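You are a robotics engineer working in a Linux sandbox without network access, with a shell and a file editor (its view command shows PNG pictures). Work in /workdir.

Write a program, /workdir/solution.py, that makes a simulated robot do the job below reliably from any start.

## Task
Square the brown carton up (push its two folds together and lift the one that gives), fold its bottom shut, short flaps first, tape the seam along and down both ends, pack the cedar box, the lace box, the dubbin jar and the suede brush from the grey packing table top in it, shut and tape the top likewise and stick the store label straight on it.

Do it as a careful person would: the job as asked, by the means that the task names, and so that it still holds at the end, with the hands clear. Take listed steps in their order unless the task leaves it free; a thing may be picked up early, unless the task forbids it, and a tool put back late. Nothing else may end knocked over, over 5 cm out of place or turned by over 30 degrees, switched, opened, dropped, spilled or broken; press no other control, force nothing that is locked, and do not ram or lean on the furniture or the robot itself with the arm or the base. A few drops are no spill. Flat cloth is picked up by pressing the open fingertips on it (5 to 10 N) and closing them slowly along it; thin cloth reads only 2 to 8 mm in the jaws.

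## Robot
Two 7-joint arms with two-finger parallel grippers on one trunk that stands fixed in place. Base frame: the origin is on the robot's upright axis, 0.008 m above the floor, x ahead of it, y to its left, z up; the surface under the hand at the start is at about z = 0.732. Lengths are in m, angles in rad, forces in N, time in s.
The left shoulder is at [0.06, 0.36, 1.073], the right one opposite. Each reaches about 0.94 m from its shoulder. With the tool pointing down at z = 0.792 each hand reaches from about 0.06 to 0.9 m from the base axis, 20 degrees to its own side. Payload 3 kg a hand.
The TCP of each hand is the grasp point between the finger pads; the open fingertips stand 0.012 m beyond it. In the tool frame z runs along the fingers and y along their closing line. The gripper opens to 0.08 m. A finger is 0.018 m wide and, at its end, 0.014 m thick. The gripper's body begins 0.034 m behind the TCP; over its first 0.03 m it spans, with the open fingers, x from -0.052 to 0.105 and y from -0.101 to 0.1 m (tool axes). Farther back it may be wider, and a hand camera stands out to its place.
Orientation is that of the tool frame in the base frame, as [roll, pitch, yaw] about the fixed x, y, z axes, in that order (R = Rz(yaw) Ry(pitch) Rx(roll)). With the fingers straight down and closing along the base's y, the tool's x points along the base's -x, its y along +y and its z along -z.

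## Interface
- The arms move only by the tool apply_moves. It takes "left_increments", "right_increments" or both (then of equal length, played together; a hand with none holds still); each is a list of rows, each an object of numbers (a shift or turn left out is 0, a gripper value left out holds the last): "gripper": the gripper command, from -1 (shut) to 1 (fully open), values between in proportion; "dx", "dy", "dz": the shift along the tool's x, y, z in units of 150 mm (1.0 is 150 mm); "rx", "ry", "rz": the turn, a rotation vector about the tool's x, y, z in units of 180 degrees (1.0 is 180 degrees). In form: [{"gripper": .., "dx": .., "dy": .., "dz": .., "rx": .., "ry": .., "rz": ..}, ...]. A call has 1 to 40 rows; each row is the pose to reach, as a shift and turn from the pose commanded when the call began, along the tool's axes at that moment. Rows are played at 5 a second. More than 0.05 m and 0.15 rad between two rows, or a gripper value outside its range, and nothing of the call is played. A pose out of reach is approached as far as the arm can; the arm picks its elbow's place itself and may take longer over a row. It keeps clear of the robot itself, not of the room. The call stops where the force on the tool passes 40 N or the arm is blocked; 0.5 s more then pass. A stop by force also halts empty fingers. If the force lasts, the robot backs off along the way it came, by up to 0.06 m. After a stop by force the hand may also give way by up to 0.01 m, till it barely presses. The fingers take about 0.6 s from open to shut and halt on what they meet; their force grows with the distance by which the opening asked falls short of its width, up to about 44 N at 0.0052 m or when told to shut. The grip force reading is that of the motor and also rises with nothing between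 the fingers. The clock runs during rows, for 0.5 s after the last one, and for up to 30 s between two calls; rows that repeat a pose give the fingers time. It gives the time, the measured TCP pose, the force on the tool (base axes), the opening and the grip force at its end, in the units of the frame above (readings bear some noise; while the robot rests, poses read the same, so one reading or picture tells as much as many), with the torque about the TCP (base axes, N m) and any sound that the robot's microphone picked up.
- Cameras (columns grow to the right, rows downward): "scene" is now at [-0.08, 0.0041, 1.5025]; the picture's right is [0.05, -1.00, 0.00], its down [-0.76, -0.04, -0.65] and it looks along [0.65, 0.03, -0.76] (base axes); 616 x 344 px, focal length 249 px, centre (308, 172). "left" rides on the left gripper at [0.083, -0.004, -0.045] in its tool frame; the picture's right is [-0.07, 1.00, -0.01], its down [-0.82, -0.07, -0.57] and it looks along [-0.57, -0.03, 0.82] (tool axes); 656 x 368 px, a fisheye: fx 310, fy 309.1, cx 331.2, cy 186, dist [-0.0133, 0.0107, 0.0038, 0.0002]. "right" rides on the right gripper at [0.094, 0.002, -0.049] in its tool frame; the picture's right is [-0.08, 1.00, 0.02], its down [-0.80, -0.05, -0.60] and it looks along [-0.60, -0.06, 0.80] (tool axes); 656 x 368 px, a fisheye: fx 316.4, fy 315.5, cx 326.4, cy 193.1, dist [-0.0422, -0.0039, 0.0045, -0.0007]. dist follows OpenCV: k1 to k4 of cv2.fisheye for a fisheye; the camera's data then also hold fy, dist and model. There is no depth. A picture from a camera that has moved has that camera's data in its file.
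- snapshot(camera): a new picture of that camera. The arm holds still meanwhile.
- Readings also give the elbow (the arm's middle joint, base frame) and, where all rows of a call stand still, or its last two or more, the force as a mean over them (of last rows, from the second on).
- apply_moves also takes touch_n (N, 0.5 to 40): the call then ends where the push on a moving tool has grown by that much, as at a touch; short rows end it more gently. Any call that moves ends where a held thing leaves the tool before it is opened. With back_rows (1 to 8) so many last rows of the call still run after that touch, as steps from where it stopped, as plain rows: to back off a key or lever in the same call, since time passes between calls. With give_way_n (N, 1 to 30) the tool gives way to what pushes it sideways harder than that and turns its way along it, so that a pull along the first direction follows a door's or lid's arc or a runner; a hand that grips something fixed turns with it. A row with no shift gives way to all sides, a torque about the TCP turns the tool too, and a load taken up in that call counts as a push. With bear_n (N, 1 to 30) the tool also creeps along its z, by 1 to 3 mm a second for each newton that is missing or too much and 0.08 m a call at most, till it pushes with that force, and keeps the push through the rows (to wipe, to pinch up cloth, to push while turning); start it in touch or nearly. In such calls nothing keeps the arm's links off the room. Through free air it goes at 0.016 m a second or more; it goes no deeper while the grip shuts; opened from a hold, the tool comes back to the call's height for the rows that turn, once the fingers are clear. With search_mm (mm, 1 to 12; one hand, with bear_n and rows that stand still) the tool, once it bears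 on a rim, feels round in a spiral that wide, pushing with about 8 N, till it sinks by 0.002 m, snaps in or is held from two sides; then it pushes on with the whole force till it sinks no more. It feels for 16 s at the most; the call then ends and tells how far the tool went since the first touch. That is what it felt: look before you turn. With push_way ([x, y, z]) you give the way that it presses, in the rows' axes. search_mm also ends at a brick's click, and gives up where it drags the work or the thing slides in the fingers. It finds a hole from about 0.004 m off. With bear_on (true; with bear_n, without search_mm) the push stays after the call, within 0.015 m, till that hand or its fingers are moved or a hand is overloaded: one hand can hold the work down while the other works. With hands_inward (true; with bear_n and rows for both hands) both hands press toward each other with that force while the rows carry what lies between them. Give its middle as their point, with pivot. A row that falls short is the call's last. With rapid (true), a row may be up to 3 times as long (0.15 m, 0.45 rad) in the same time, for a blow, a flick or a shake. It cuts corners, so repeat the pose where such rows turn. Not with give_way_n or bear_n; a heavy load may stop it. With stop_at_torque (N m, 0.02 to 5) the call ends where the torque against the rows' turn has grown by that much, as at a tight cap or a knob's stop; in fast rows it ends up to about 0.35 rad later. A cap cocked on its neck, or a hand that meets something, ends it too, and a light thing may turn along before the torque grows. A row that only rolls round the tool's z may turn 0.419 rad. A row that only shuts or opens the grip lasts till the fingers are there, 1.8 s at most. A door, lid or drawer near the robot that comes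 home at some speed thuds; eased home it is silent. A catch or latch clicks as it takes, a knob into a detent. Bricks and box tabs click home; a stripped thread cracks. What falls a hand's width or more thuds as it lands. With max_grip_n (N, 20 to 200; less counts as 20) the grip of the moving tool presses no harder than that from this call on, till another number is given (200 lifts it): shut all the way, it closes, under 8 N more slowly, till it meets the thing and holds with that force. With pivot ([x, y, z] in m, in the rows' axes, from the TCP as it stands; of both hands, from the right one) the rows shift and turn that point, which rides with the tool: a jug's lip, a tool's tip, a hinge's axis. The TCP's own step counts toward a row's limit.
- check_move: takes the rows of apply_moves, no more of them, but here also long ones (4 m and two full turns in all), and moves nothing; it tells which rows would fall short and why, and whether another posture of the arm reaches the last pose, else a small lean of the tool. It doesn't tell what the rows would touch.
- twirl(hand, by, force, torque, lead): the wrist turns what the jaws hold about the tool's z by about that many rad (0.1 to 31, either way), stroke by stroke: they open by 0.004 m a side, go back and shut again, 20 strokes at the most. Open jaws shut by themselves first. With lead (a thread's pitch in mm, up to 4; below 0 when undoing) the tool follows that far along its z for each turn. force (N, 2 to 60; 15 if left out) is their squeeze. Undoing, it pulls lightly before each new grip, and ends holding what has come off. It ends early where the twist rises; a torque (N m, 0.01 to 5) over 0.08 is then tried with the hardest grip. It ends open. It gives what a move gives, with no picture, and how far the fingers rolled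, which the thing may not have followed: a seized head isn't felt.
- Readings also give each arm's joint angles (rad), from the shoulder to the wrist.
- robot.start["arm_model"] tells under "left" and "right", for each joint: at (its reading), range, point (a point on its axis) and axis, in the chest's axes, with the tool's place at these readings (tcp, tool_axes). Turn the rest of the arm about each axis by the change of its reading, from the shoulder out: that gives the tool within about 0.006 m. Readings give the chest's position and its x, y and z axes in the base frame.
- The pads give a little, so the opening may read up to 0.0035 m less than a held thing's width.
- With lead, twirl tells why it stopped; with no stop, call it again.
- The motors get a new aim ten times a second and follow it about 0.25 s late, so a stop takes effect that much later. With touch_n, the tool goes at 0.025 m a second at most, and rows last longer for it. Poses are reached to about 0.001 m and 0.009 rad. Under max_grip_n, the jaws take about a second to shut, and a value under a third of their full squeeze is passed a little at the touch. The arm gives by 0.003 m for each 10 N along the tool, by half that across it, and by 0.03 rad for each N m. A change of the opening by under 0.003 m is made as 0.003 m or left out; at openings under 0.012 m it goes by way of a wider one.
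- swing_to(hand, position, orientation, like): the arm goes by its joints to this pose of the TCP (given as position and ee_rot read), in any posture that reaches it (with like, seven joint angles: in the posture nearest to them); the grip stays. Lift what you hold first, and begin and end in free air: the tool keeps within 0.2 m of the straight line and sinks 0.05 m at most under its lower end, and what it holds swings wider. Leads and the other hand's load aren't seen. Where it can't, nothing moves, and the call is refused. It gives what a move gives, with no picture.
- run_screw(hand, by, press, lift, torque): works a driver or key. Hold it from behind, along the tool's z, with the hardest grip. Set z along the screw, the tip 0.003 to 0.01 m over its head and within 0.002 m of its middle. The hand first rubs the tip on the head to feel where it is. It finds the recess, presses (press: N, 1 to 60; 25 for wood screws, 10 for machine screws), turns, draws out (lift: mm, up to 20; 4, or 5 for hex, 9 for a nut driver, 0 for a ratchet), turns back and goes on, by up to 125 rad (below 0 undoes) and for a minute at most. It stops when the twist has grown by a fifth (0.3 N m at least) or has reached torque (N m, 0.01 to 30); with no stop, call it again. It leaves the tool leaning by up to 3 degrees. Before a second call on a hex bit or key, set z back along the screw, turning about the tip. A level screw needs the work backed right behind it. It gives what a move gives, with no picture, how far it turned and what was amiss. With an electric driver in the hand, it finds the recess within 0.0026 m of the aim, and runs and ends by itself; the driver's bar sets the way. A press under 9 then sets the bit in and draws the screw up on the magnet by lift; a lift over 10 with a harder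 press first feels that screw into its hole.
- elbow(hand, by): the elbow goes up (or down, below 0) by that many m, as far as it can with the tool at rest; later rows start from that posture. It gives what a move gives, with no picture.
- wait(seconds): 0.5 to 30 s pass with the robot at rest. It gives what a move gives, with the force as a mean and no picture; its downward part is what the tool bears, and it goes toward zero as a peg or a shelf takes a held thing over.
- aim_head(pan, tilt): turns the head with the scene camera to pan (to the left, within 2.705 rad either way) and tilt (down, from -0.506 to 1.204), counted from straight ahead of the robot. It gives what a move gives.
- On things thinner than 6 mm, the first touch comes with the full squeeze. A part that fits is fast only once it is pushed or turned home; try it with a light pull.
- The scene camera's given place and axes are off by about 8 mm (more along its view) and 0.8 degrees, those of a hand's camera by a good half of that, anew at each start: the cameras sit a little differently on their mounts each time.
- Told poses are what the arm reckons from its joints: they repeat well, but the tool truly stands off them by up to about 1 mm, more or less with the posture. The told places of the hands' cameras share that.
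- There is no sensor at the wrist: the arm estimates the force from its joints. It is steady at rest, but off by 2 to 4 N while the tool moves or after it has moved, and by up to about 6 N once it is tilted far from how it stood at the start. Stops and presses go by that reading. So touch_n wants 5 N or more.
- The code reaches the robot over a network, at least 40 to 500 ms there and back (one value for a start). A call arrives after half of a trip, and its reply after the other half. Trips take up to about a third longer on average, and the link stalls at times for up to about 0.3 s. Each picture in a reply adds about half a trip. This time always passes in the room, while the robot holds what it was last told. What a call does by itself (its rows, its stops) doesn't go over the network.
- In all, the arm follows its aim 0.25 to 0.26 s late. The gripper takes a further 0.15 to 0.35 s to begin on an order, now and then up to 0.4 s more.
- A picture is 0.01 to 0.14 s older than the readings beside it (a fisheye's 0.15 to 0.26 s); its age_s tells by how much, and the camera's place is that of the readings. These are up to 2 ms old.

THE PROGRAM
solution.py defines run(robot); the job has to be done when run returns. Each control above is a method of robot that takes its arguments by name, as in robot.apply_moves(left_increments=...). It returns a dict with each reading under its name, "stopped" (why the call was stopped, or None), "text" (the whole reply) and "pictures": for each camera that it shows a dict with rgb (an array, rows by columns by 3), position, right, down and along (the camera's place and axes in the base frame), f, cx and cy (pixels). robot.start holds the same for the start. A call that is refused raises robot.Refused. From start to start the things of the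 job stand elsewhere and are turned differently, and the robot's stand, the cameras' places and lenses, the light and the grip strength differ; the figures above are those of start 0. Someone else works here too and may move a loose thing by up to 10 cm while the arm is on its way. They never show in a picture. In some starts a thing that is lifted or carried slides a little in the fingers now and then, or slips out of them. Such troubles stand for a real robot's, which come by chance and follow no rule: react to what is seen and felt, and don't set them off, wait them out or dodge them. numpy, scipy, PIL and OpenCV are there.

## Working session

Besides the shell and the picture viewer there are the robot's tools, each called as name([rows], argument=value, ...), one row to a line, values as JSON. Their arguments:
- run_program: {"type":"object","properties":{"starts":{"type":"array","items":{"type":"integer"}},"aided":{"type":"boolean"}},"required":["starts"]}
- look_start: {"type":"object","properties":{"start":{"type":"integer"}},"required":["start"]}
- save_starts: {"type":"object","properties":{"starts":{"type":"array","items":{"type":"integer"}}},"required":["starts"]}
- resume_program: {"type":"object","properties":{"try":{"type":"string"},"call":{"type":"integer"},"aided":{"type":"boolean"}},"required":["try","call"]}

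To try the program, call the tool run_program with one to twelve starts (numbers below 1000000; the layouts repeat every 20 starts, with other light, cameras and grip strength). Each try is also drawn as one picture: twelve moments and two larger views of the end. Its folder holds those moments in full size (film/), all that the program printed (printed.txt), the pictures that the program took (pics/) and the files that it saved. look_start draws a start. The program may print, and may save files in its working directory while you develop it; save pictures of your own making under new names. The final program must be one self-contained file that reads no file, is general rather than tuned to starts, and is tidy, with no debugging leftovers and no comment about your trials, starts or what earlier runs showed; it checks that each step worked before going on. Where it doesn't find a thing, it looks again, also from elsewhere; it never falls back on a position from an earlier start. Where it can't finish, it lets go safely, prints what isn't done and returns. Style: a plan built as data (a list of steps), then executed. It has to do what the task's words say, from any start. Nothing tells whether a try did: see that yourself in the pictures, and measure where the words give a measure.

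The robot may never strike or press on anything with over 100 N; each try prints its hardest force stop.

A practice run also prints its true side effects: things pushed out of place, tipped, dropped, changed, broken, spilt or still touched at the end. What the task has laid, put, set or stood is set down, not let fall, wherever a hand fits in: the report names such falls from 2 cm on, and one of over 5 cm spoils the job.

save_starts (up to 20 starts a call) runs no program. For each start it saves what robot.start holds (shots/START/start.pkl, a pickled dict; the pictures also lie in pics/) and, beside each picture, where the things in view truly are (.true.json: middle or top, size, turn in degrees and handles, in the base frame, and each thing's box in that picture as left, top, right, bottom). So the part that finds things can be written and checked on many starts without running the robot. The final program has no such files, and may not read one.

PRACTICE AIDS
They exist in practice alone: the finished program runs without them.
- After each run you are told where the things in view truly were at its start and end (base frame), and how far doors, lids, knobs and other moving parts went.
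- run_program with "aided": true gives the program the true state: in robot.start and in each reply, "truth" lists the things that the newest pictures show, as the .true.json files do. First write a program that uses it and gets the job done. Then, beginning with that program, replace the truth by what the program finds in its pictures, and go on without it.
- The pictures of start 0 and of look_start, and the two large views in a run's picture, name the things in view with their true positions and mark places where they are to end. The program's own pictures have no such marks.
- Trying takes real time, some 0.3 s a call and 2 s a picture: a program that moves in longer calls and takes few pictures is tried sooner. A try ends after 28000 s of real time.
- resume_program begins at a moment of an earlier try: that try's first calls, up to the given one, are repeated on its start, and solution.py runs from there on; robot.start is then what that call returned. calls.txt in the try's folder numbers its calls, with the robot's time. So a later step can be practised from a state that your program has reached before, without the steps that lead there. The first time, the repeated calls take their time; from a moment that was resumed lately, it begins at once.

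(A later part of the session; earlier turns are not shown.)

```bash
cd /workdir && cat src/60_steps.py
```

```text
# ---------------------------------------------------------------- the steps

def calibrate(bench, views, flat, height_doubt, spans):
    """Fit the flat carton's place and the cameras' errors to each other."""
    fit = fit_outline(views, lambda v: Place(v[:3], v[3]).put(KINDS['flat carton'].solids), flat.values,
                      [0.03, 0.03, height_doubt, 5], 'tan', spans=spans, loose=list(bench.cameras.values()))
    expect(fit.agreement > 0.6, 'the views of the flat carton do not agree')
    return Place(fit.values[:3], fit.values[3])


def slot_depth(views, flat):
    """How clearly the slots between the upper flaps show where they would be, away from the fold that gives."""
    across = flat.world(lattice(np.arange(-0.047, -0.022, 0.002), [-0.11, -0.095, -0.08, 0.08, 0.095, 0.11], FLAT_THICKNESS))
    return sum(np.ptp(sample(view.contrast('white'), view.pixels(across)).mean(1)) for view in views)


def survey(bench):
    arms = bench.arms
    for wide in bench.overviews():
        flat = find('flat carton', wide, Place((0.6, 0, TABLE_HEIGHT), -90), (0.32, 0.5))
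        if flat:
            break
    expect(flat, 'the flat carton is nowhere to be seen')
    facing, close = Place(flat.origin, heading(flat.origin)), []
    arms.both([Pose(facing(-0.04, 0.17 * side, 0.3), leaning(-side * facing.s, 5, side * facing.s)) for side in (1, -1)], hold=1)
    close += bench.look(*HANDS)
    arms.both([Pose(facing(-0.1, 0.135 * side, 0.27), pointing(-Z, -facing.e)) for side in (1, -1)], hold=1)
    close += bench.look(*HANDS)
    flat = calibrate(bench, wide + close, flat, 0.015, (0.03, 0.02, 0.012, 0.006, 0.003))
    flat = max(flat, flat.shifted(turn=180), key=lambda place: slot_depth(close, place))

    feeling = fingertip(flat(z=FLAT_THICKNESS), pointing(-Z, -facing.e), 0)
    arms.both((feeling.moved(0.12 * Z), watching('right', flat)))
    arms.move('left', feeling.moved(0.012 * Z), step=0.02)
    expect(arms.move('left', feeling.moved(-0.012 * Z), step=0.002, touch_n=6), 'the carton is not felt where it is seen')
    arms.bear('left', 8)
    height = arms.pose('left').p[2] - TIP - FLAT_THICKNESS - 0.002
    bench.rise('left')
    flat = calibrate(bench, wide + close, Place([*flat.origin[:2], height], flat.yaw), 0.0001, (0.006, 0.003, 0.002))

    table = find('table', wide, Place((0.4, 0, height), 0), (0.25, 0.4))
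    expect(table, "the table's edges are not seen")
    bench.things, bench.carton = {'table': table}, Carton(flat, 'lying', FLAT_ANGLE)
    for name, e, s in (('blue store box', 0.6, 0.4), ('green store box', 0.6, -0.4), ('leaflet', 0.47, 0)):
        place = find(name, wide, table.shifted(e, s), (0.2, 0.25))
        expect(place, f'the {name} is not seen')
        bench.things[name] = place
    for name in ('tape gun', 'label', *GOODS):
        if not bench.find(name, wide + close):
            bench.seek(name, HANDS)


def pick_up(bench, hand, name, hold, heights, widths, force):
    """Take a thing at the pose hold(place), looking at it from each of the heights on the way down."""
    arms = bench.arms
    for _ in range(4):
        pose = hold(bench.hover(hand, name, hold, heights))
        arms.move(hand, pose.moved(0.035 * Z))
        if not arms.move(hand, pose, step=0.005, touch_n=12):
            if widths[0] < arms.shut(hand, force) < widths[1]:
                return pose
            arms.release(hand, pose.width)
        bench.rise(hand)
    raise Trouble(f'the fingers do not get hold of the {name}')


def take(bench, name, grip):
    """Pick one of the goods up with the left hand; grip(place) tells the turn and lean of the hand."""
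    width = GOODS[name].size[1]
    widths = (width - 0.008, width + 0.004)

    def hold(place):
        pose = gripping(name, place, *grip(place))
        expect(ease('left', pose, bench.solids_round(name)) > -0.003, f'the hand has no room at the {name}')
        return pose

    pose = pick_up(bench, 'left', name, hold, (0.12, 0.05), widths, 20)
    bench.arms.holds['left'] = Hold(widths[0], lambda: (bench.rise('left'), set_down(bench, 'left', pose)))


def set_down(bench, hand, pose, height=0.25):
    """Carry what a hand holds to a pose on the table, coming from that height, and let go."""
    arms = bench.arms
    arms.move(hand, within_reach(hand, pose.moved(height * Z).jaws(0)), pose.moved(0.015 * Z).jaws(0), step=0.03)
    arms.move(hand, pose.jaws(0), step=0.002, touch_n=9)
    arms.release(hand, pose.width)
    bench.rise(hand)


def carry(bench, name, spot, grip):
    take(bench, name, lambda place: grip)
    bench.arms.shift('left', 0.065 * Z, step=0.025)
    set_down(bench, 'left', gripping(name, spot, *grip), 0.065)


def drag(bench, name, spot, turn):
    start = dragging(name, bench.hover('left', name, lambda place: dragging(name, place, turn), (0.12, 0.05)), turn)
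    bench.arms.move('left', start.moved(0.012 * Z), hold=2)
    bench.arms.move('left', start.moved(0.001 * Z), step=0.003)
    bench.arms.move('left', *[start.moved(0.001 * Z)] * 6, dragging(name, spot, turn).moved(0.001 * Z), step=0.006, bear_n=7)
    bench.rise('left')


def move_aside(bench, names, room):
    """Bring one of these goods to a better spot, if there is any. Tells whether there was."""
    things = bench.things
    carries = ((carry, name, choose_parking(things, name, bench.solids_round(name), room, bench.work, margin))
               for margin in (0.012, 0.003) for name in names)
    drags = ((drag, name, choose_drag(name, things[name], bench.solids_round(name)))
             for name in names if not possible_grips(name, things[name], bench.solids_round(name), 0.003))
    for move, name, way in itertools.chain(carries, drags):
        if way:
            move(bench, name, *way)
            if not bench.find(name, bench.look('left'), near=way[0]):
                bench.seek(name, ['left'])
            return True
    return False


def make_room(bench):
    things = bench.things
    bench.work = choose_work_place(things)
    bench.squaring = choose_squaring_place(things, bench.carton.place, bench.work)
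    room = room_needed(bench.carton.place, bench.squaring, bench.work)
    bench.arms.move('right', lookout('right'))
    for _ in range(3 * len(GOODS)):
        if not move_aside(bench, [name for name in GOODS if not can_stay(things, name, room, bench.work)], room):
            break


def slide_carton(bench):
    """Two fingertips press on the flat carton and slide it to where there is room at both folds."""
    arms, goal, flat = bench.arms, bench.squaring, bench.see_carton().place
    for _ in range(7):
        if flat.distance(goal) < 0.008 and abs(wrap(flat.yaw - goal.yaw)) < 3:
            return
        path = [place for place in sliding_path(flat, goal, 13) if abs(wrap(place.yaw - flat.yaw)) < 62]
        hold = sliding_hold(path)
        arms.both(sliding(flat, hold, 0.08), sliding(flat, hold, 0.012))
        arms.both(sliding(flat, hold, 0.001), step=0.003)
        arms.both(*[sliding(place, hold, 0.001) for place in path[:1] * 6 + path], step=0.012, turn=0.05, hold=1, bear_n=8)
        bench.rise(*HANDS)
        flat = bench.see_carton({'place': path[-1]}, {}).place
    raise Trouble('the flat carton does not slide into place')


def square_up(bench):
    """Push the folds together, lift the one that gives, and bend the creases past square so that the carton stays open."""
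    arms, tube = bench.arms, bench.work.shifted(turn=CROSSWISE)
    carton = bench.see_carton({'angle': FLAT_ANGLE}, {'angle': 25}, {'angle': 55}, {'angle': 66, 'place': tube})
    start, bite = (FLAT_ANGLE, next(bench.bites)) if carton.angle < 4.5 else (carton.angle, -0.001)
    flat, end = carton.place.shifted(SHORT * (1 - cos(start)) / 2), tube.shifted(0.035)
    squeeze = np.interp(start, [2, 13, 45], [0.01, 0.009, 0.002])
    arms.both(prising(flat, start, -0.03, 0.14), prising(flat, start, -0.022, 0.03))
    arms.both(prising(flat, start, -0.02, 0.005), step=0.005)
    arms.both(prising(flat, start, -0.014, 0, bite), prising(flat, start, squeeze, 0, bite), step=0.002, hold=1)
    stages = [stage for stage in ((6, 0.011), (13, 0.009), (20, 0.006), (28, 0.004)) if stage[0] > start]
    arms.both(*[prising(flat, *stage, 0, bite) for stage in [(start, squeeze), *stages]], step=0.005, hold=2)
    if (arms.force('right') - arms.force('left')) @ flat.e / 2 > 15:
        arms.both(prising(flat, start, squeeze, 0, bite), prising(flat, start, -0.02, 0.002), step=0.005)
        raise Trouble('the fold does not give')
    arms.both(prising(flat, max(start, 45), 0.003), *[overbending(flat, *stage) for stage in OVERBENDING], step=0.008, hold=1)
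    arms.both(*[overbending(flat.toward(end, share), *CARRYING) for share in np.linspace(0, 1, 10)], step=0.01, turn=0.05)
    arms.both(*[overbending(end, *stage) for stage in EASING], step=0.008)
    arms.both([arms.aim[hand].moved(0.01 * Z + out * end.e) for hand, out in zip(HANDS, (-0.02, 0.065))], step=0.008)
    bench.rise(*HANDS)
    carton = bench.see_carton({'angle': 66, 'place': tube}, {})
    expect(carton.angle > 48, 'the carton does not stay open')
    expect(carton.place.distance(tube) < 0.05 and abs(wrap(carton.place.yaw - tube.yaw)) < 20, 'the carton slipped')


def stand_on_top(bench):
    """Stand the open carton up by one of its bottom flaps."""
    arms, stand = bench.arms, bench.work.shifted(turn=CROSSWISE)
    standing = {'stance': 'on flaps', 'angle': 69, 'place': stand}
    carton = bench.see_carton({}, standing)
    if carton.stance == 'lying':
        tube, height = carton.place, SHORT * sin(carton.angle) + BOARD
        pinch = upending(tube, height, 0, 0, width=0.04)
        arms.move('left', lookout('left', 0.1, -0.15))
        arms.move('right', Pose(pinch.p + 0.09 * Z - 0.05 * tube.s, rot(-tube.e, 35) @ pinch.R, 0.04), pinch.moved(-0.042 * tube.s))
        arms.move('right', pinch, step=0.012)
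        arms.pinch_flap('right')
        arms.move('right', *[upending(tube.toward(stand, angle / 90), height, angle, 0.012) for angle in range(0, 91, 10)], step=0.015)
        arms.move('right', upending(stand, height, 90, 0), step=0.003, hold=1)
        arms.release('right', 0.04)
        arms.move('right', upending(stand, height, 90, 0.02, 0.04), upending(stand.shifted(s=-0.01), height, 90, 0.04, 0.04))
        expect(bench.see_carton(standing, {}).stance == 'on flaps', 'the carton does not stand')


def crease_bottom_short_flaps(bench):
    creased = {'angle': 87, 'flaps': SHORTS_IN}
    arms, rim = bench.arms, bench.see_carton({}, creased).rim
    arms.both(on_bottom_short_flaps(rim, 0, 0.04, 0.08), on_bottom_short_flaps(rim, 0, 0.015))
    arms.both(*[on_bottom_short_flaps(rim, angle) for angle in (*range(0, 120, 15), 119, 119, *range(105, 29, -15))], step=0.01)
    arms.both(on_bottom_short_flaps(rim, 0, 0.02), on_bottom_short_flaps(rim, 0, 0.04, 0.08))
    expect(min(bench.see_carton(creased, {}).flaps[1::2]) > 45, 'a short flap springs back too far')


def turn_lengthwise(bench):
    """Carry the standing carton to the work place by a long flap."""
    arms, start = bench.arms, bench.see_carton({}, {'place': bench.work}).place

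    def pinch(place, up, width):
        return Pose(place(0, -(SHORT + BOARD) / 2, RIM_ON_FLAPS + FLAP - 0.02 + up), pointing(-Z, place.e), width)

    arms.move('right', pinch(start, 0.08, 0.04), pinch(start, 0.04, 0.04))
    arms.move('right', pinch(start, 0, 0.04), step=0.012)
    arms.pinch_flap('right')
    arms.move('right', *[pinch(start.toward(bench.work, share), 0.015, 0) for share in np.linspace(0, 1, 8)], step=0.015, turn=0.1)
    arms.move('right', pinch(bench.work, 0, 0), step=0.003, hold=1)
    arms.release('right', 0.03)
    arms.shift('right', 0.07 * Z)
    expect_at_work_place(bench, bench.see_carton({'place': bench.work}))


def expect_at_work_place(bench, carton):
    off, askew = carton.place.distance(bench.work), abs(wrap(carton.place.yaw - bench.work.yaw))
    expect(off < 0.025 and askew < 8, 'the carton is not at the work place')


def crease_top_short_flaps(bench):
    creased = {'flaps': SPREAD_SHORTS_IN}
    arms, rim = bench.arms, bench.see_carton({}, creased).rim
    arms.both(on_top_short_flaps(rim, 0, 0.02, 0.1), on_top_short_flaps(rim, 0, 0.018))
    arms.both(*[on_top_short_flaps(rim, angle) for angle in (0, 10, 20, *range(30, 120, 15), 119, 119, 90, 65, 45)], step=0.01)
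    arms.both(on_top_short_flaps(rim, 45, up=0.1))
    expect(min(bench.see_carton(creased, {}).flaps[1::2]) > 45, 'a short flap springs back too far')


def fold_long_flaps(bench):
    """The left hand keeps the short flaps down till the first long flap is over them, then folds the second."""
    arms, carton = bench.arms, bench.see_carton({}, {'flaps': HALF_SHUT})
    rim, empty = carton.rim, carton.stance == 'on flaps'
    angles = [-10, 0, 12, 24, 36, 48] if empty else [-80, -60, -45, -30, -15, 0, 15, 30, 48]

    def on_flap_at(hand, angle, up=0.0):
        return on_long_flap(rim, hand, angle, up, by_edge=empty)

    arms.both((holding_short_flaps(rim, 0.12), on_flap_at('right', angles[0], 0.06 if empty else 0.14)),
              (holding_short_flaps(rim, 0.06), on_flap_at('right', angles[0], 0.015 if empty else 0.03)))
    arms.move('left', holding_short_flaps(rim, 0), step=0.01, hold=1)
    arms.move('right', *[on_flap_at('right', angle) for angle in angles[1:]], step=0.008, hold=1)
    arms.move('left', holding_short_flaps(rim, 0.115), holding_short_flaps(rim, 0.13).moved(0.08 * rim.s), step=0.02)
    arms.move('right', *[on_flap_at('right', angle) for angle in (57, 68, 79, 90)], on_flap_at('right', 90, -0.003), step=0.008, hold=1)
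    arms.bear('right', 14)
    arms.move('left', on_flap_at('left', angles[0], 0.05 if empty else 0.12), on_flap_at('left', angles[0], 0.015 if empty else 0.03))
    arms.move('left', *[on_flap_at('left', angle) for angle in (*angles[1:], 60, 75, 90)], on_flap_at('left', 90, -0.004), step=0.01, hold=3)
    arms.both(*[[on_flap_at(hand, angle) for hand in HANDS] for angle in (75, 60, 45, 30, 15)], step=0.012)
    arms.both([on_flap_at(hand, 0, 0.03) for hand in HANDS])
    arms.settle(*HANDS)
    expect(min(bench.see_carton({'flaps': HALF_SHUT}, {}).flaps[::2]) > 25, 'a long flap springs back too far')


def fetch_gun(bench):
    """Take the gun by its handle and rear it up. Returns how it sits in the fingers."""
    arms, things = bench.arms, bench.things
    feeder = solids_of(things, ['label'])

    def seat_at(place):
        clear = clearance(rearing_gun(place, 0).world(hand_points(0.05)), feeder) > 0.006
        return GUN_SEAT if clear else HIGH_GUN_SEAT

    pick_up(bench, 'right', 'tape gun', lambda place: rearing_gun(place, 0, seat_at(place)).jaws(0.05), (0.2, 0.1), (0.015, 0.03), 200)
    place = things['tape gun']
    arms.holds['right'] = Hold(0.015, lambda: (bench.rise('right'), return_gun(bench, seat_at(place))))
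    arms.move('right', *[rearing_gun(place, share, seat_at(place)) for share in np.linspace(0.1, 1, 10)], step=0.015, turn=0.1)
    return seat_at(place)


def return_gun(bench, seat):
    arms, place = bench.arms, bench.things['tape gun']
    arms.move('right', rearing_gun(place, 1, seat).moved(0.1 * Z), rearing_gun(place, 1, seat).moved(0.02 * Z))
    arms.move('right', *[rearing_gun(place, share, seat) for share in np.linspace(1, 0.02, 11)], step=0.012, turn=0.1)
    arms.move('right', rearing_gun(place, 0, seat), step=0.002, touch_n=10)
    arms.release('right', 0.05)
    bench.rise('right')


def roll_tape(bench, face, seat):
    """Roll the tape up the far end, along the seam and down the near end, while the left hand holds the flaps shut."""
    arms, r, end, correction = bench.arms, ROLLER_RADIUS, LONG / 2 + BOARD, np.zeros(3)

    def roll(*stages, **options):
        arms.move('right', *[taping(face, *stage, seat).moved(correction) for stage in stages], **options)
        log('ROLL', stages[-1][2], face.local(gun_in_hand(arms.pose('right'), seat, GUN_ROLLER)) * 1000, 'give', face.axes @ (gun_in_hand(arms.pose('right'), seat, GUN_ROLLER) - gun_in_hand(arms.aim['right'], seat, GUN_ROLLER)) * 1000, 'corr', face.axes @ correction * 1000)  # DEV

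    def press(stage, way):
        """Go on or back till the arm gives as much as it does under a firm push."""
        for _ in range(5):
            roll(stage, step=0.004, hold=1)
            give = (gun_in_hand(arms.aim['right'], seat, GUN_ROLLER) - gun_in_hand(arms.pose('right'), seat, GUN_ROLLER)) @ way
            if abs(give - FIRM_GIVE) < 0.0012:
                return
            correction[:] += 1.2 * (FIRM_GIVE - give) * way
        raise Trouble('the roller does not bear on the carton')

    arms.move('right', taping(face, end + r + 0.02, 0.04, 88, seat).moved(-0.12 * face.s))
    roll((end + r + 0.02, 0.02, 88), (end + r + 0.014, -0.055, 88), step=0.03)
    bench.look('right', 'scene')  # DEV
    press((end + r - 0.008, -0.055, 88), -face.e)
    roll((end + r - 0.008, -0.004, 88), *[(end - 0.007 + (r - 0.002) * cos(a), r * sin(a) - 0.002, 88) for a in (22, 45, 67, 90)], step=0.007)
    roll((0.02, r - 0.004, 88), step=0.01, hold=1)
    arms.shift('left', 0.03 * Z, step=0.01)
    arms.shift('left', 0.2 * face.s + 0.05 * Z)
    arms.settle('left')
    roll((-0.02, r - 0.005, 70), (-0.06, r - 0.007, 52), (0.004 - end, r - 0.008, 40), step=0.012, hold=1)
    arms.move('left', pressing(face, 0.05, 0.2, 0.07, 0.06), pressing(face, 0.05, 0, 0.07, 0.06), pressing(face, 0.05, 0, 0.025, 0.06))
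    arms.move('left', pressing(face, 0.05, 0, 0, 0.06), step=0.005)
    arms.bear('left', 16)
    roll((-end - 0.008, r - 0.007, 40), (-end - r - 0.008, 0, 38), (-end - r - 0.008, -0.007, 35), step=0.005)
    press((0.008 - end - r, -0.007, 35), face.e)
    roll((0.009 - end - r, -0.05, 35), step=0.007, hold=1)
    roll((-end - r - 0.02, -0.05, 35), (-end - r - 0.02, 0.03, 45), step=0.015)
    arms.shift('left', 0.04 * Z, step=0.015)
    arms.settle('left')
    arms.move('left', watching('left', bench.carton.place))
    roll((-0.08, 0.06, 55), (0.05, 0.07, 80))
    bench.look('right', 'scene')  # DEV


def tape_seam(bench):
    arms, face = bench.arms, bench.see_carton({'flaps': HALF_SHUT}, {'flaps': SHUT}).face
    arms.both((holding_long_flaps(face, 0.1, JAW_LIMIT), lookout('right', 0.12, 0.1)))
    arms.move('left', holding_long_flaps(face, 0.06, JAW_LIMIT))
    arms.move('left', *[holding_long_flaps(face, up, width) for up, width in ((0.02, 0.08), (0.014, 0.065), (0.01, 0.05), (0.006, 0.035))], step=0.008)
    arms.move('left', holding_long_flaps(face, -0.003, 0.035), step=0.003)
    arms.bear('left', 14)
    seat = fetch_gun(bench)
    arms.shift('right', 0.1 * Z)
    roll_tape(bench, face, seat)
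    return_gun(bench, seat)
    face = bench.see_carton({'flaps': SHUT}, {'flaps': HALF_SHUT}).face
    arms.both([within_reach(hand, Pose(face(0.135 * side, 0.06 * side, 0.08), pointing(-Z, side * (face.e + 0.25 * face.s))))
               for hand, side in SIDE.items()], hold=1)
    bench.look()


def turn_over(bench):
    """Turn the carton end over end between both hands, a quarter turn at a time."""
    arms, squeeze = bench.arms, 0.0055
    carton = bench.see_carton({}, {'stance': 'on end', 'flaps': SHUT})
    quarters = [(0, 0.025, (0, 0.003), 'on end', SHUT), (90, 0.088, (0.002, 0), 'upright', OPEN)]
    quarters = quarters[('on flaps', 'on end', 'upright').index(carton.stance):]
    for start, below, _, _, _ in quarters[:1]:
        arms.both(clamping(carton.place, start, below, -0.04, 0.12))
    for start, below, lifts, stance, flaps in quarters:
        place = bench.carton.place
        arms.both(clamping(place, start, below, -0.015, lifts[0]), step=0.03)
        arms.both(clamping(place, start, below, squeeze, lifts[0]), step=0.003, hold=1)
        path = [clamping(place.toward(bench.work, turn / 90), start + turn, below, squeeze, 0.015) for turn in range(0, 91, 10)]
        arms.both(*path, step=0.02, turn=0.1, hold=1)
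        arms.both(clamping(bench.work, start + 90, below, squeeze, lifts[1]), step=0.003, hold=2)
        expect((arms.force('left') - arms.force('right')) @ bench.work.s / 2 > 3, 'the carton slipped from between the hands')
        arms.both(clamping(bench.work, start + 90, below, -0.015, lifts[1]), step=0.005)
        bench.carton = Carton(bench.work, stance, 90, flaps)
        if stance == 'upright':
            arms.both(clamping(bench.work, 180, below, -0.025, 0.02), clamping(bench.work, 180, below, -0.08, 0.18))
    expect(bench.see_carton({}, {'stance': 'on end', 'flaps': SHUT}).stance == 'upright', 'the carton is not upright')


def spread_long_flaps(bench):
    arms, rim = bench.arms, bench.see_carton({}, {'flaps': SPREAD}).rim
    arms.both(spreading(rim, 0, 0.16), spreading(rim, 0, 0.1))
    arms.both(*[spreading(rim, angle) for angle in (*range(0, 106, 15), *range(105, 29, -15))], step=0.012)
    bench.rise(*HANDS)
    expect(max(bench.see_carton({'flaps': SPREAD}, {}).flaps[::2]) < -40, 'a long flap does not stay out of the way')


def pack(bench, name):
    arms, (roll, tilt, e, s, up), width = bench.arms, GOODS[name].stow, GOODS[name].size[1]
    solids = round_open_carton(bench.things, name, bench.carton.place)
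    take(bench, name, lambda place: easiest_grip(name, place, solids)[:1])
    bench.rise('left')
    place = bench.see_carton(hands=['right']).place

    def inside(share, above):
        return reaching_in(place, roll * share, tilt, e * share, s, up + above)

    arms.move('left', inside(0, 0.25 - up), inside(0, 0.16 - up))
    arms.move('left', inside(0, 0.015), step=0.012)
    arms.move('left', *[inside(share, 0.015 * (1 - share ** 2)) for share in (0.25, 0.5, 0.75, 1)], step=0.005, turn=0.06, hold=1)
    arms.release('left', width + 0.004, width + 0.008, width + 0.014)
    arms.move('left', inside(1, 0.025), inside(0.66, 0.03), inside(0.33, 0.03), inside(0, 0.03), step=0.01, turn=0.08)
    arms.move('left', inside(0, 0.22 - up), step=0.02)
    arms.move('left', Pose(place(0, -0.03, 0.24), pointing(-Z, place.s), JAW_LIMIT), hold=1)
    bench.look('left')


def peel_label(bench):
    """Pinch the label by a corner of its free end and peel it off the feeder. Returns the side and slant of the pinch."""
    arms = bench.arms
    label = bench.hover('right', 'label', lambda place: Pose(place(0.02), pointing(-Z, place.e)), [0.2])
    solids = solids_of(bench.things, [name for name in FIXTURES if name != 'label']) + bench.carton.solids
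    pinch = max(((1, 0), (1, 20), (1, 40), (-1, 0), (-1, 20)),
                key=lambda pinch: min(0.008, *(ease('right', peeling(label, *pinch, out, 0, 0.02), solids) for out in (0, 0.034))))

    def corner(*stages, **options):
        arms.move('right', *[peeling(label, *pinch, *stage) for stage in stages], **options)

    corner((0.034, 0.1, 0.02), (0.034, 0.02, 0.02))
    corner((0.034, 0.003, 0.02), (0.019, -0.003, 0.02), (0.004, -0.003, 0.02), (0, -0.003, 0.02), (0, 0, 0.014), step=0.004, hold=2)
    corner((0.002, 0.008, 0), step=0.003, hold=4)
    corner((-0.006, 0.033, 0), (-0.006, 0.07, 0), step=0.005)
    corner((-0.006, 0.14, 0), step=0.015)
    return pinch


def see_label(bench, spot):
    """The place of the label near a spot, as seen from straight above; None if it is not there."""
    bench.arms.move('left', Pose(spot(-0.04, 0, 0.14), pointing(-Z, -spot.e), JAW_LIMIT), hold=1)
    views = bench.look('left')
    marks = [('grey', 1, border(LABEL_LENGTH - 0.006, LABEL_WIDTH - 0.005, 0)), ('grey', -1, border(LABEL_LENGTH + 0.012, LABEL_WIDTH + 0.012, 0))]
    place, score = search(views, marks, spot, (0.03, 0.03), range(-30, 31, 3), 0.002)
    fit = fit_outline(views, lambda v: Place(v[:3], v[3]).put([block(LABEL_LENGTH, LABEL_WIDTH, 0.0005)]), place.values,
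                      [0.01, 0.01, 0.005, 5], 'paper', spans=(0.004, 0.003, 0.002))
    log('LABEL', score, fit.agreement, spot.local(fit.values[:3]), fit.values[3] - spot.yaw, 'true', spot.local(TL()['centre']), wrap(TL()['yaw'] - 90 - spot.yaw, 180), TL()['foot_top_z'])  # DEV
    return Place(fit.values[:3], fit.values[3]) if score > 0.3 else None


def stick_label(bench):
    """Hold the label over the carton, square it with the seam by sight, and press it on from its free end."""
    arms, face = bench.arms, bench.see_carton().face
    side, slant = peel_label(bench)
    fixtures = solids_of(bench.things, FIXTURES)
    spot = aim = max((face.shifted(e, LABEL_OFF_SEAM) for e in (0, -0.025, 0.025, -0.055, 0.055)),
                     key=lambda spot: min(0.015, *(ease('right', laying_label(spot, side, slant, 0.018, 0, 0.01, dip), fixtures) for dip in (3, -8))))

    def lay(*stage, dip=3, **options):
        arms.move('right', laying_label(aim, side, slant, *stage, dip=dip), **options)

    def dab(e, *heights):
        return [pressing(spot, e * side, 0, up) for up in heights]

    lay(0.11, 0, 0.1, step=0.03, turn=0.12)
    for _ in range(2):
        lay(0.03, 0, dip=-8, step=0.015, hold=2)
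        label = see_label(bench, spot.shifted(z=0.03))
        expect(label, 'the label is not in the fingers')
        aim = Place(spot(*label.local(aim.origin)[:2]), aim.yaw + spot.yaw - label.yaw)
    lay(0.018, 0, step=0.004)
    arms.shift('left', 0.14 * spot.s)
    arms.move('left', pressing(spot, 0.032 * side, 0.116, 0.1), *dab(0.032, 0.025))
    arms.move('left', *dab(0.032, -0.004), step=0.004, hold=2)
    lay(0.018, 0.014, hold=3)
    lay(0.018, 0.014, 0.02, step=0.004)
    lay(0.05, 0.014, 0.03, step=0.008)
    lay(0.1, 0.014, 0.1)
    arms.move('left', *dab(0.032, 0.02), *[pose for e in (0.01, -0.012, -0.034) for pose in dab(e, 0.02, -0.004, -0.004, -0.004, 0.02)], step=0.005)
    bench.rise(*HANDS)
    arms.move('right', lookout('right'))
    label = see_label(bench, spot)
    expect(label and abs(label.yaw - spot.yaw) < 4, 'the label does not lie straight on the carton')


def withdraw(bench):
    bench.rise(*HANDS)
    bench.arms.both([lookout(hand) for hand in HANDS])
```

```bash
cd /workdir && cat src/00_head.py src/20_arms.py src/55_bench.py src/70_plan.py
```

```text
"""Make up the brown carton, pack it, tape it and label it.

The job is the list PLAN at the end of this file; run() carries it out step by step.
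Lengths are in metres and angles in degrees, unless a name says otherwise.
"""
import contextlib
import functools
import itertools
import re
from collections import namedtuple

import cv2
import numpy as np
from scipy import ndimage
from scipy.spatial import ConvexHull, cKDTree
from scipy.spatial.transform import Rotation

X, Y, Z = np.eye(3)
HANDS = ('left', 'right')
SIDE = {'left': 1, 'right': -1}

# The carton: its creases, its flaps and its board.
LONG, SHORT, WALL, FLAP, BOARD = 0.22, 0.15, 0.101, 0.076, 0.0035
FLAT_LENGTH, TUBE_LENGTH, FLAT_THICKNESS, FLAT_ANGLE = LONG + SHORT, WALL + 2 * FLAP, 0.012, 2
RIM_ON_FLAPS, RIM_UPRIGHT = 0.176, 0.1025      # height of the upper long flaps' creases

# About how far the upper flaps (right long, far short, left long, near short) are folded in at each stage.
OPEN, SHORTS_IN, HALF_SHUT, SHUT = (0, 0, 0, 0), (0, 58, 0, 58), (48, 90, 44, 90), (90, 90, 90, 90)
SPREAD, SPREAD_SHORTS_IN = (-50, 0, -50, 0), (-50, 58, -50, 58)

# The goods: their size; how far from the middle, how deep and at what lean they are gripped;
# and the roll, tilt and place (e, s, up) of the hand that sets them down in the carton.
Good = namedtuple('Good', 'size grip stow')
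GOODS = {'suede brush': Good((0.11, 0.036, 0.032), (0.02, 0.004, 17), (-33, 25, 0.0, 0.017, 0.053)),
         'cedar box': Good((0.1, 0.05, 0.036), (0.015, 0.004, 12), (0, 20, 0.004, 0.013, 0.05)),
         'lace box': Good((0.095, 0.04, 0.026), (0.008, 0.004, 15), (-33, 15, 0.0, 0.008, 0.072)),
         'dubbin jar': Good((0.052, 0.052, 0.044), (0.0, 0.008, 8), (0, 8, 0.003, 0.002, 0.083))}

# The tape gun, in its own frame: x toward the nose, z along the roll's axle.
GUN_WIDTH, ROLLER_RADIUS = 0.058, 0.0125
GUN_HANDLE_Y, GUN_ROLLER = -0.017, np.array([0.141, -0.05, GUN_WIDTH / 2])
GUN_SEAT = (-0.046, 0.033, 0)      # x and z of the grip on the handle, and the fingers' lean toward the nose
HIGH_GUN_SEAT = (-0.046, 0.042, 0)      # keeps the palm above the label feeder
FIRM_GIVE = 0.0065      # the roller lags the arm's aim by this when it presses hard enough to lay tape

LABEL_LENGTH, LABEL_WIDTH, FEEDER_HEIGHT = 0.09, 0.06, 0.075
LABEL_OFF_SEAM = -0.036      # the label goes on the right long flap
FIXTURES = ('blue store box', 'green store box', 'leaflet', 'tape gun', 'label')
TABLE_WIDTH, TABLE_HEIGHT = 1.2, 0.74      # the height is a first guess, till it is measured


class Trouble(Exception):
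    """A step did not go as it should."""


class Blocked(Trouble):
    """A move was stopped or fell short."""


class Slipped(Trouble):
    """What the hand held is no longer in it."""


def expect(condition, complaint):
    if not condition:
        raise Trouble(complaint)


# ---------------------------------------------------------------- the arms

ROW_LIMIT, JAW_LIMIT = 40, 0.08
Hold = namedtuple('Hold', 'least_width put_back')
WRIST_STOP = {'left': -40, 'right': 55}     # camera heading that a wrist cannot turn through


def tip_and_twist(hand, R):
    """An orientation as the tipping of the fingers and the twist about them (rad)."""
    z = R[:, 2]
    tipping = unit(np.cross(-Z, z)) * np.arccos(np.clip(-z[2], -1, 1))
    twist = heading(Rotation.from_rotvec(-tipping).apply(R[:, 0]))
    twist = (twist - WRIST_STOP[hand]) % 360 + WRIST_STOP[hand]
    return np.array([tipping[0], tipping[1], np.radians(twist)])


def orientation(angles):
    return Rotation.from_rotvec([angles[0], angles[1], 0]).as_matrix() @ upright(np.degrees(angles[2]))


def angle_between(A, B):
    return Rotation.from_matrix(A.T @ B).magnitude()


class Arms:
    """Moves the hands along poses given in the base frame."""

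    def __init__(self, robot):
        self.robot = robot
        self.readings = dict(robot.start)
        self.aim = {hand: self.pose(hand) for hand in HANDS}      # what each hand was last told
        self.holds = dict.fromkeys(HANDS)                         # what each hand holds

    def pose(self, hand):
        R = Rotation.from_euler('xyz', self.readings[hand + '_ee_rot']).as_matrix()
        return Pose(np.array(self.readings[hand + '_position'], float), R)

    def width(self, hand):
        return float(self.readings[hand + '_gripper_width'])

    def force(self, hand):
        return np.array(self.readings[hand + '_ft_force'], float)

    def call(self, control, **arguments):
        reply = getattr(self.robot, control)(**arguments)
        self.readings.update(reply)
        return reply

    def rows(self, paths, step, turn):
        """Paths cut into rows of at most that step (m) and turn (rad), in time with each other."""
        rows = {hand: [] for hand in paths}
        last = {hand: np.r_[self.aim[hand].p, tip_and_twist(hand, self.aim[hand].R)] for hand in paths}
        for poses in zip(*paths.values()):
            goal = {hand: np.r_[pose.p, tip_and_twist(hand, pose.R)] for hand, pose in zip(paths, poses)}
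            gaps = [goal[hand] - last[hand] for hand in paths]
            count = max(max(np.linalg.norm(d[:3]) / step, (np.hypot(*d[3:5]) + abs(d[5])) / turn) for d in gaps)
            count = max(1, int(np.ceil(count - 1e-6)))
            for hand, pose in zip(paths, poses):
                for v in np.linspace(last[hand], goal[hand], count + 1)[1:]:
                    rows[hand].append(Pose(v[:3], orientation(v[3:]), pose.width))
            last = goal
        return rows

    def increments(self, rows):
        arguments = {}
        for hand, poses in rows.items():
            start, coded = self.aim[hand], []
            for pose in poses:
                shift = start.R.T @ (pose.p - start.p) / 0.15
                turn = Rotation.from_matrix(start.R.T @ pose.R).as_rotvec() / np.pi
                row = dict(zip(('dx', 'dy', 'dz', 'rx', 'ry', 'rz'), map(float, [*shift, *turn])))
                if pose.width is not None:
                    row['gripper'] = float(np.clip(2 * pose.width / JAW_LIMIT - 1, -1, 1))
                coded.append(row)
            arguments[hand + '_increments'] = coded
        return arguments

    def go(self, paths, step=0.04, turn=0.14, hold=0, **options):
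        """Play {hand: poses}. Returns whether a touch that was asked for ended the move."""
        rows = {hand: poses + poses[-1:] * hold for hand, poses in self.rows(paths, step, turn).items()}
        alarms = 0
        while any(rows.values()):
            count = min(len(list(itertools.takewhile(lambda pose: angle_between(self.aim[hand].R, pose.R) < 2.9,
                                                     poses[:ROW_LIMIT]))) for hand, poses in rows.items())
            reply = self.call('apply_moves', **self.increments({h: r[:count] for h, r in rows.items()}), **options)
            reason = reply['stopped'] or ('out of reach' if 'out of reach' in reply['text'] else None)
            for hand, poses in rows.items():
                self.aim[hand] = self.pose(hand) if reason else poses[count - 1].jaws(None)
            for hand in rows:
                self.check_hold(hand)
            if reason and 'left the tool' in reason and alarms < 3:
                alarms += 1
                row = re.search(r'row (\d+)', reason)
                count = int(row.group(1)) - 1 if row else count
            elif reason and 'touch_n' in options and 'out of reach' not in reason:
                return True
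            elif reason:
                raise Blocked(reason)
            rows = {hand: poses[count:] for hand, poses in rows.items()}
        return False

    def move(self, hand, *poses, **options):
        return self.go({hand: poses}, **options)

    def both(self, *pairs, **options):
        """Play (left pose, right pose) pairs."""
        return self.go(dict(zip(HANDS, zip(*pairs))), **options)

    def shift(self, hand, by, width=None, **options):
        return self.move(hand, self.aim[hand].moved(by).jaws(width), **options)

    def settle(self, *hands):
        """In free air a hand is where it was told to be."""
        for hand in hands:
            self.aim[hand] = self.pose(hand)

    def straighten(self, hand):
        """The elbow wanders as an arm works: bring it back in line with the hand, which stays where it is."""
        q, aim = self.readings[hand + '_joint angles'], self.aim[hand]
        if abs(q[2]) > 0.25:
            with contextlib.suppress(self.robot.Refused):
                self.call('swing_to', hand=hand, position=aim.p.tolist(), like=[float(v) for v in (q[0] + q[2], 0, 0, *q[3:])],
                          orientation=Rotation.from_matrix(aim.R).as_euler('xyz').tolist())

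    def shut(self, hand, force=200):
        """Shut the jaws, and tell how wide they stay."""
        self.shift(hand, 0, width=0, hold=4, max_grip_n=force)
        return self.width(hand)

    def pinch_flap(self, hand):
        expect(self.shut(hand) > 0.001, 'the flap is not between the fingers')
        self.holds[hand] = Hold(0.001, lambda: self.release(hand, 0.04))

    def check_hold(self, hand):
        if self.holds[hand] and self.width(hand) < self.holds[hand].least_width:
            self.holds[hand] = None
            raise Slipped(f'the {hand} hand is empty')

    def release(self, hand, *widths):
        self.holds[hand] = None
        self.move(hand, *[self.aim[hand].jaws(width) for width in widths], hold=2, max_grip_n=200)

    def bear(self, hand, newtons):
        """Press down with that force, and go on pressing while the other hand works."""
        aim = self.aim[hand]
        self.move(hand, aim, hold=5, bear_n=newtons, bear_on=True, push_way=[float(v) for v in aim.R.T @ -Z])
        self.aim[hand] = Pose(self.pose(hand).p - 0.0003 * newtons * Z, aim.R)


# ---------------------------------------------------------------- the robot at the table

def lookout(hand, forward=0.0, inward=0.0):
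    return Pose(np.array([0.38 + forward, (0.47 - inward) * SIDE[hand], 1.15]), upright(180), JAW_LIMIT)


def watching(hand, place):
    """A hand above and beside a place, with its camera turned on it."""
    outward = SIDE[hand] * Y
    return within_reach(hand, Pose(place(z=0.33) + 0.23 * outward, leaning(-outward, 10, outward), JAW_LIMIT))


class Bench:
    """The robot, and what it knows about the things on the table."""

    def __init__(self, robot):
        self.arms = Arms(robot)
        self.cameras = {'left': Camera((0.003, 0.005)), 'right': Camera((0.003, 0.005)), 'scene': Camera((0.006, 0.01))}
        self.things = {}       # the place of each thing
        self.bites = itertools.cycle((0.0, 0.0013, -0.0015))      # heights to try at the fold that gives
        self.carton = self.work = self.squaring = None

    def look(self, *names):
        views = []
        for name in names or self.cameras:
            picture = self.arms.call('snapshot', camera=name)['pictures'][name]
            tool = self.arms.pose(name).jaws(self.arms.width(name)) if name in HANDS else None
            views.append(View(self.cameras[name], picture, tool))
        return views

    def watch(self, place, hands=HANDS):
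        self.arms.go({hand: [watching(hand, place)] for hand in hands}, hold=1)
        views = self.look(*hands, 'scene')
        for hand in hands:
            self.arms.straighten(hand)
        return views

    def overviews(self, hands=HANDS):
        """Views of the whole table, from one standpoint after another."""
        for forward, inward in ((0, 0), (0.2, 0.1), (0.12, 0.27)):
            self.arms.go({hand: [lookout(hand, forward, inward)] for hand in hands}, hold=1)
            yield self.look(*hands, 'scene')

    def rise(self, *hands):
        """Take hands straight up, clear of all that is on the table."""
        height = self.things['table'].origin[2] + 0.29 if 'table' in self.things else 1.04
        low = {hand: height - self.arms.aim[hand].p[2] for hand in hands if self.arms.aim[hand].p[2] < height}
        if low:
            self.arms.go({hand: [within_reach(hand, self.arms.aim[hand].moved(share * up * Z)) for share in (0.5, 1)]
                          for hand, up in low.items()})
            self.arms.settle(*low)

    def solids_round(self, name):
        return solids_of(self.things, [other for other in self.things if other != name]) + self.carton.solids

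    def find(self, name, views, near=None):
        """Look for a thing near a place or on the whole table, and note where it is."""
        table = self.things['table']
        others = solids_of(self.things, [other for other in self.things if other != name and other not in GOODS])
        others += self.carton.solids + self.carton.place.put([block(LONG, SHORT, RIM_UPRIGHT)])

        def allowed(points):
            return (on_table(table, points) > 0) & (clearance(points[..., None, :] + 0.004 * Z, others) > 0.005)

        around, reach = (near, (0.13, 0.13)) if near else (table.shifted(0.28), (0.28, TABLE_WIDTH / 2))
        place = find(name, views, around, reach, allowed)
        if place:
            self.things[name] = place
        return place

    def seek(self, name, hands):
        """Look for a thing all over the table."""
        self.rise(*hands)
        if not any(self.find(name, views) for views in self.overviews(hands)):
            raise Trouble(f'the {name} is nowhere to be seen')

    def hover(self, hand, name, hold, heights):
        """Bring a hand down toward the pose hold(place) at a thing, and find the thing anew from each of the heights."""
        self.rise(hand)
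        for _ in range(5):
            for height in heights:
                expected = self.things[name]
                pose = within_reach(hand, hold(expected).moved(height * Z).jaws(JAW_LIMIT))
                above = within_reach(hand, pose.moved(max(0, self.arms.aim[hand].p[2] - pose.p[2]) * Z))
                self.arms.move(hand, above, pose, hold=1)
                place = self.find(name, self.look(hand), near=expected)
                if not (place and place.distance(expected) < 0.02 and abs(wrap(place.yaw - expected.yaw)) < 15):
                    break
            else:
                return place
            self.rise(hand)
            if place is None:
                self.seek(name, [hand])
        raise Trouble(f'the {name} does not stay where it is seen')

    def see_carton(self, *guesses, hands=HANDS):
        """Measure the carton. Each guess tells how it may have changed since it was last seen."""
        guesses = [self.carton._replace(**changes) for changes in guesses or [{}]]
        for views in itertools.chain([self.watch(guesses[0].place, hands)], self.overviews(hands)):
            fits = [fit_carton(views, guess) for guess in guesses]
            if max(fit.agreement for fit in fits) < 0.7:
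                fits += [fit_carton(views, relocated(views, guess)) for guess in guesses]
            best = max(fits, key=lambda fit: fit.agreement)
            self.fits = fits  # DEV
            if best.agreement > 0.55:
                self.carton = best.values
                return self.carton
        raise Trouble('the carton does not look as it should')


# ---------------------------------------------------------------- the plan

Step = namedtuple('Step', 'what do arguments', defaults=[()])
PLAN = [
    Step('find the things', survey),
    Step('make room on the table', make_room),
    Step('slide the flat carton clear', slide_carton),
    Step('square the carton up', square_up),
    Step('stand it bottom up', stand_on_top),
    Step('fold the short bottom flaps', crease_bottom_short_flaps),
    Step('turn the seam toward the robot', turn_lengthwise),
    Step('fold the long bottom flaps', fold_long_flaps),
    Step('tape the bottom', tape_seam),
    Step('turn the carton over', turn_over),
    Step('bend the long top flaps out', spread_long_flaps),
    *(Step(f'pack the {name}', pack, [name]) for name in GOODS),
    Step('fold the short top flaps', crease_top_short_flaps),
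    Step('fold the long top flaps', fold_long_flaps),
    Step('tape the top', tape_seam),
    Step('stick the label on', stick_label),
    Step('take the hands away', withdraw),
]


def let_go(bench):
    """Put back what the hands hold and take them clear."""
    arms = bench.arms
    for hand in HANDS:
        try:
            if arms.holds[hand]:
                arms.holds[hand].put_back()
            arms.shift(hand, 0.005 * Z - 0.035 * arms.aim[hand].R[:, 2], step=0.01)
        except (Trouble, arms.robot.Refused) as trouble:
            print(f'While freeing the {hand} hand: {trouble}')
    for hand in HANDS:
        try:
            bench.rise(hand)
        except (Trouble, arms.robot.Refused) as trouble:
            print(f'While raising the {hand} hand: {trouble}')


def attempt(bench, step):
    for _ in range(3):
        try:
            step.do(bench, *step.arguments)
            return True
        except (Trouble, bench.arms.robot.Refused) as trouble:
            print(f'Trying to {step.what}: {trouble}')
            let_go(bench)
    return False


def run(robot):
    bench = Bench(robot)
    for number, step in enumerate(PLAN):
        if not attempt(bench, step):
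            print('Not done:', '; '.join(left.what for left in PLAN[number:]))
            return
    print('The carton is packed, taped and labelled.')
```

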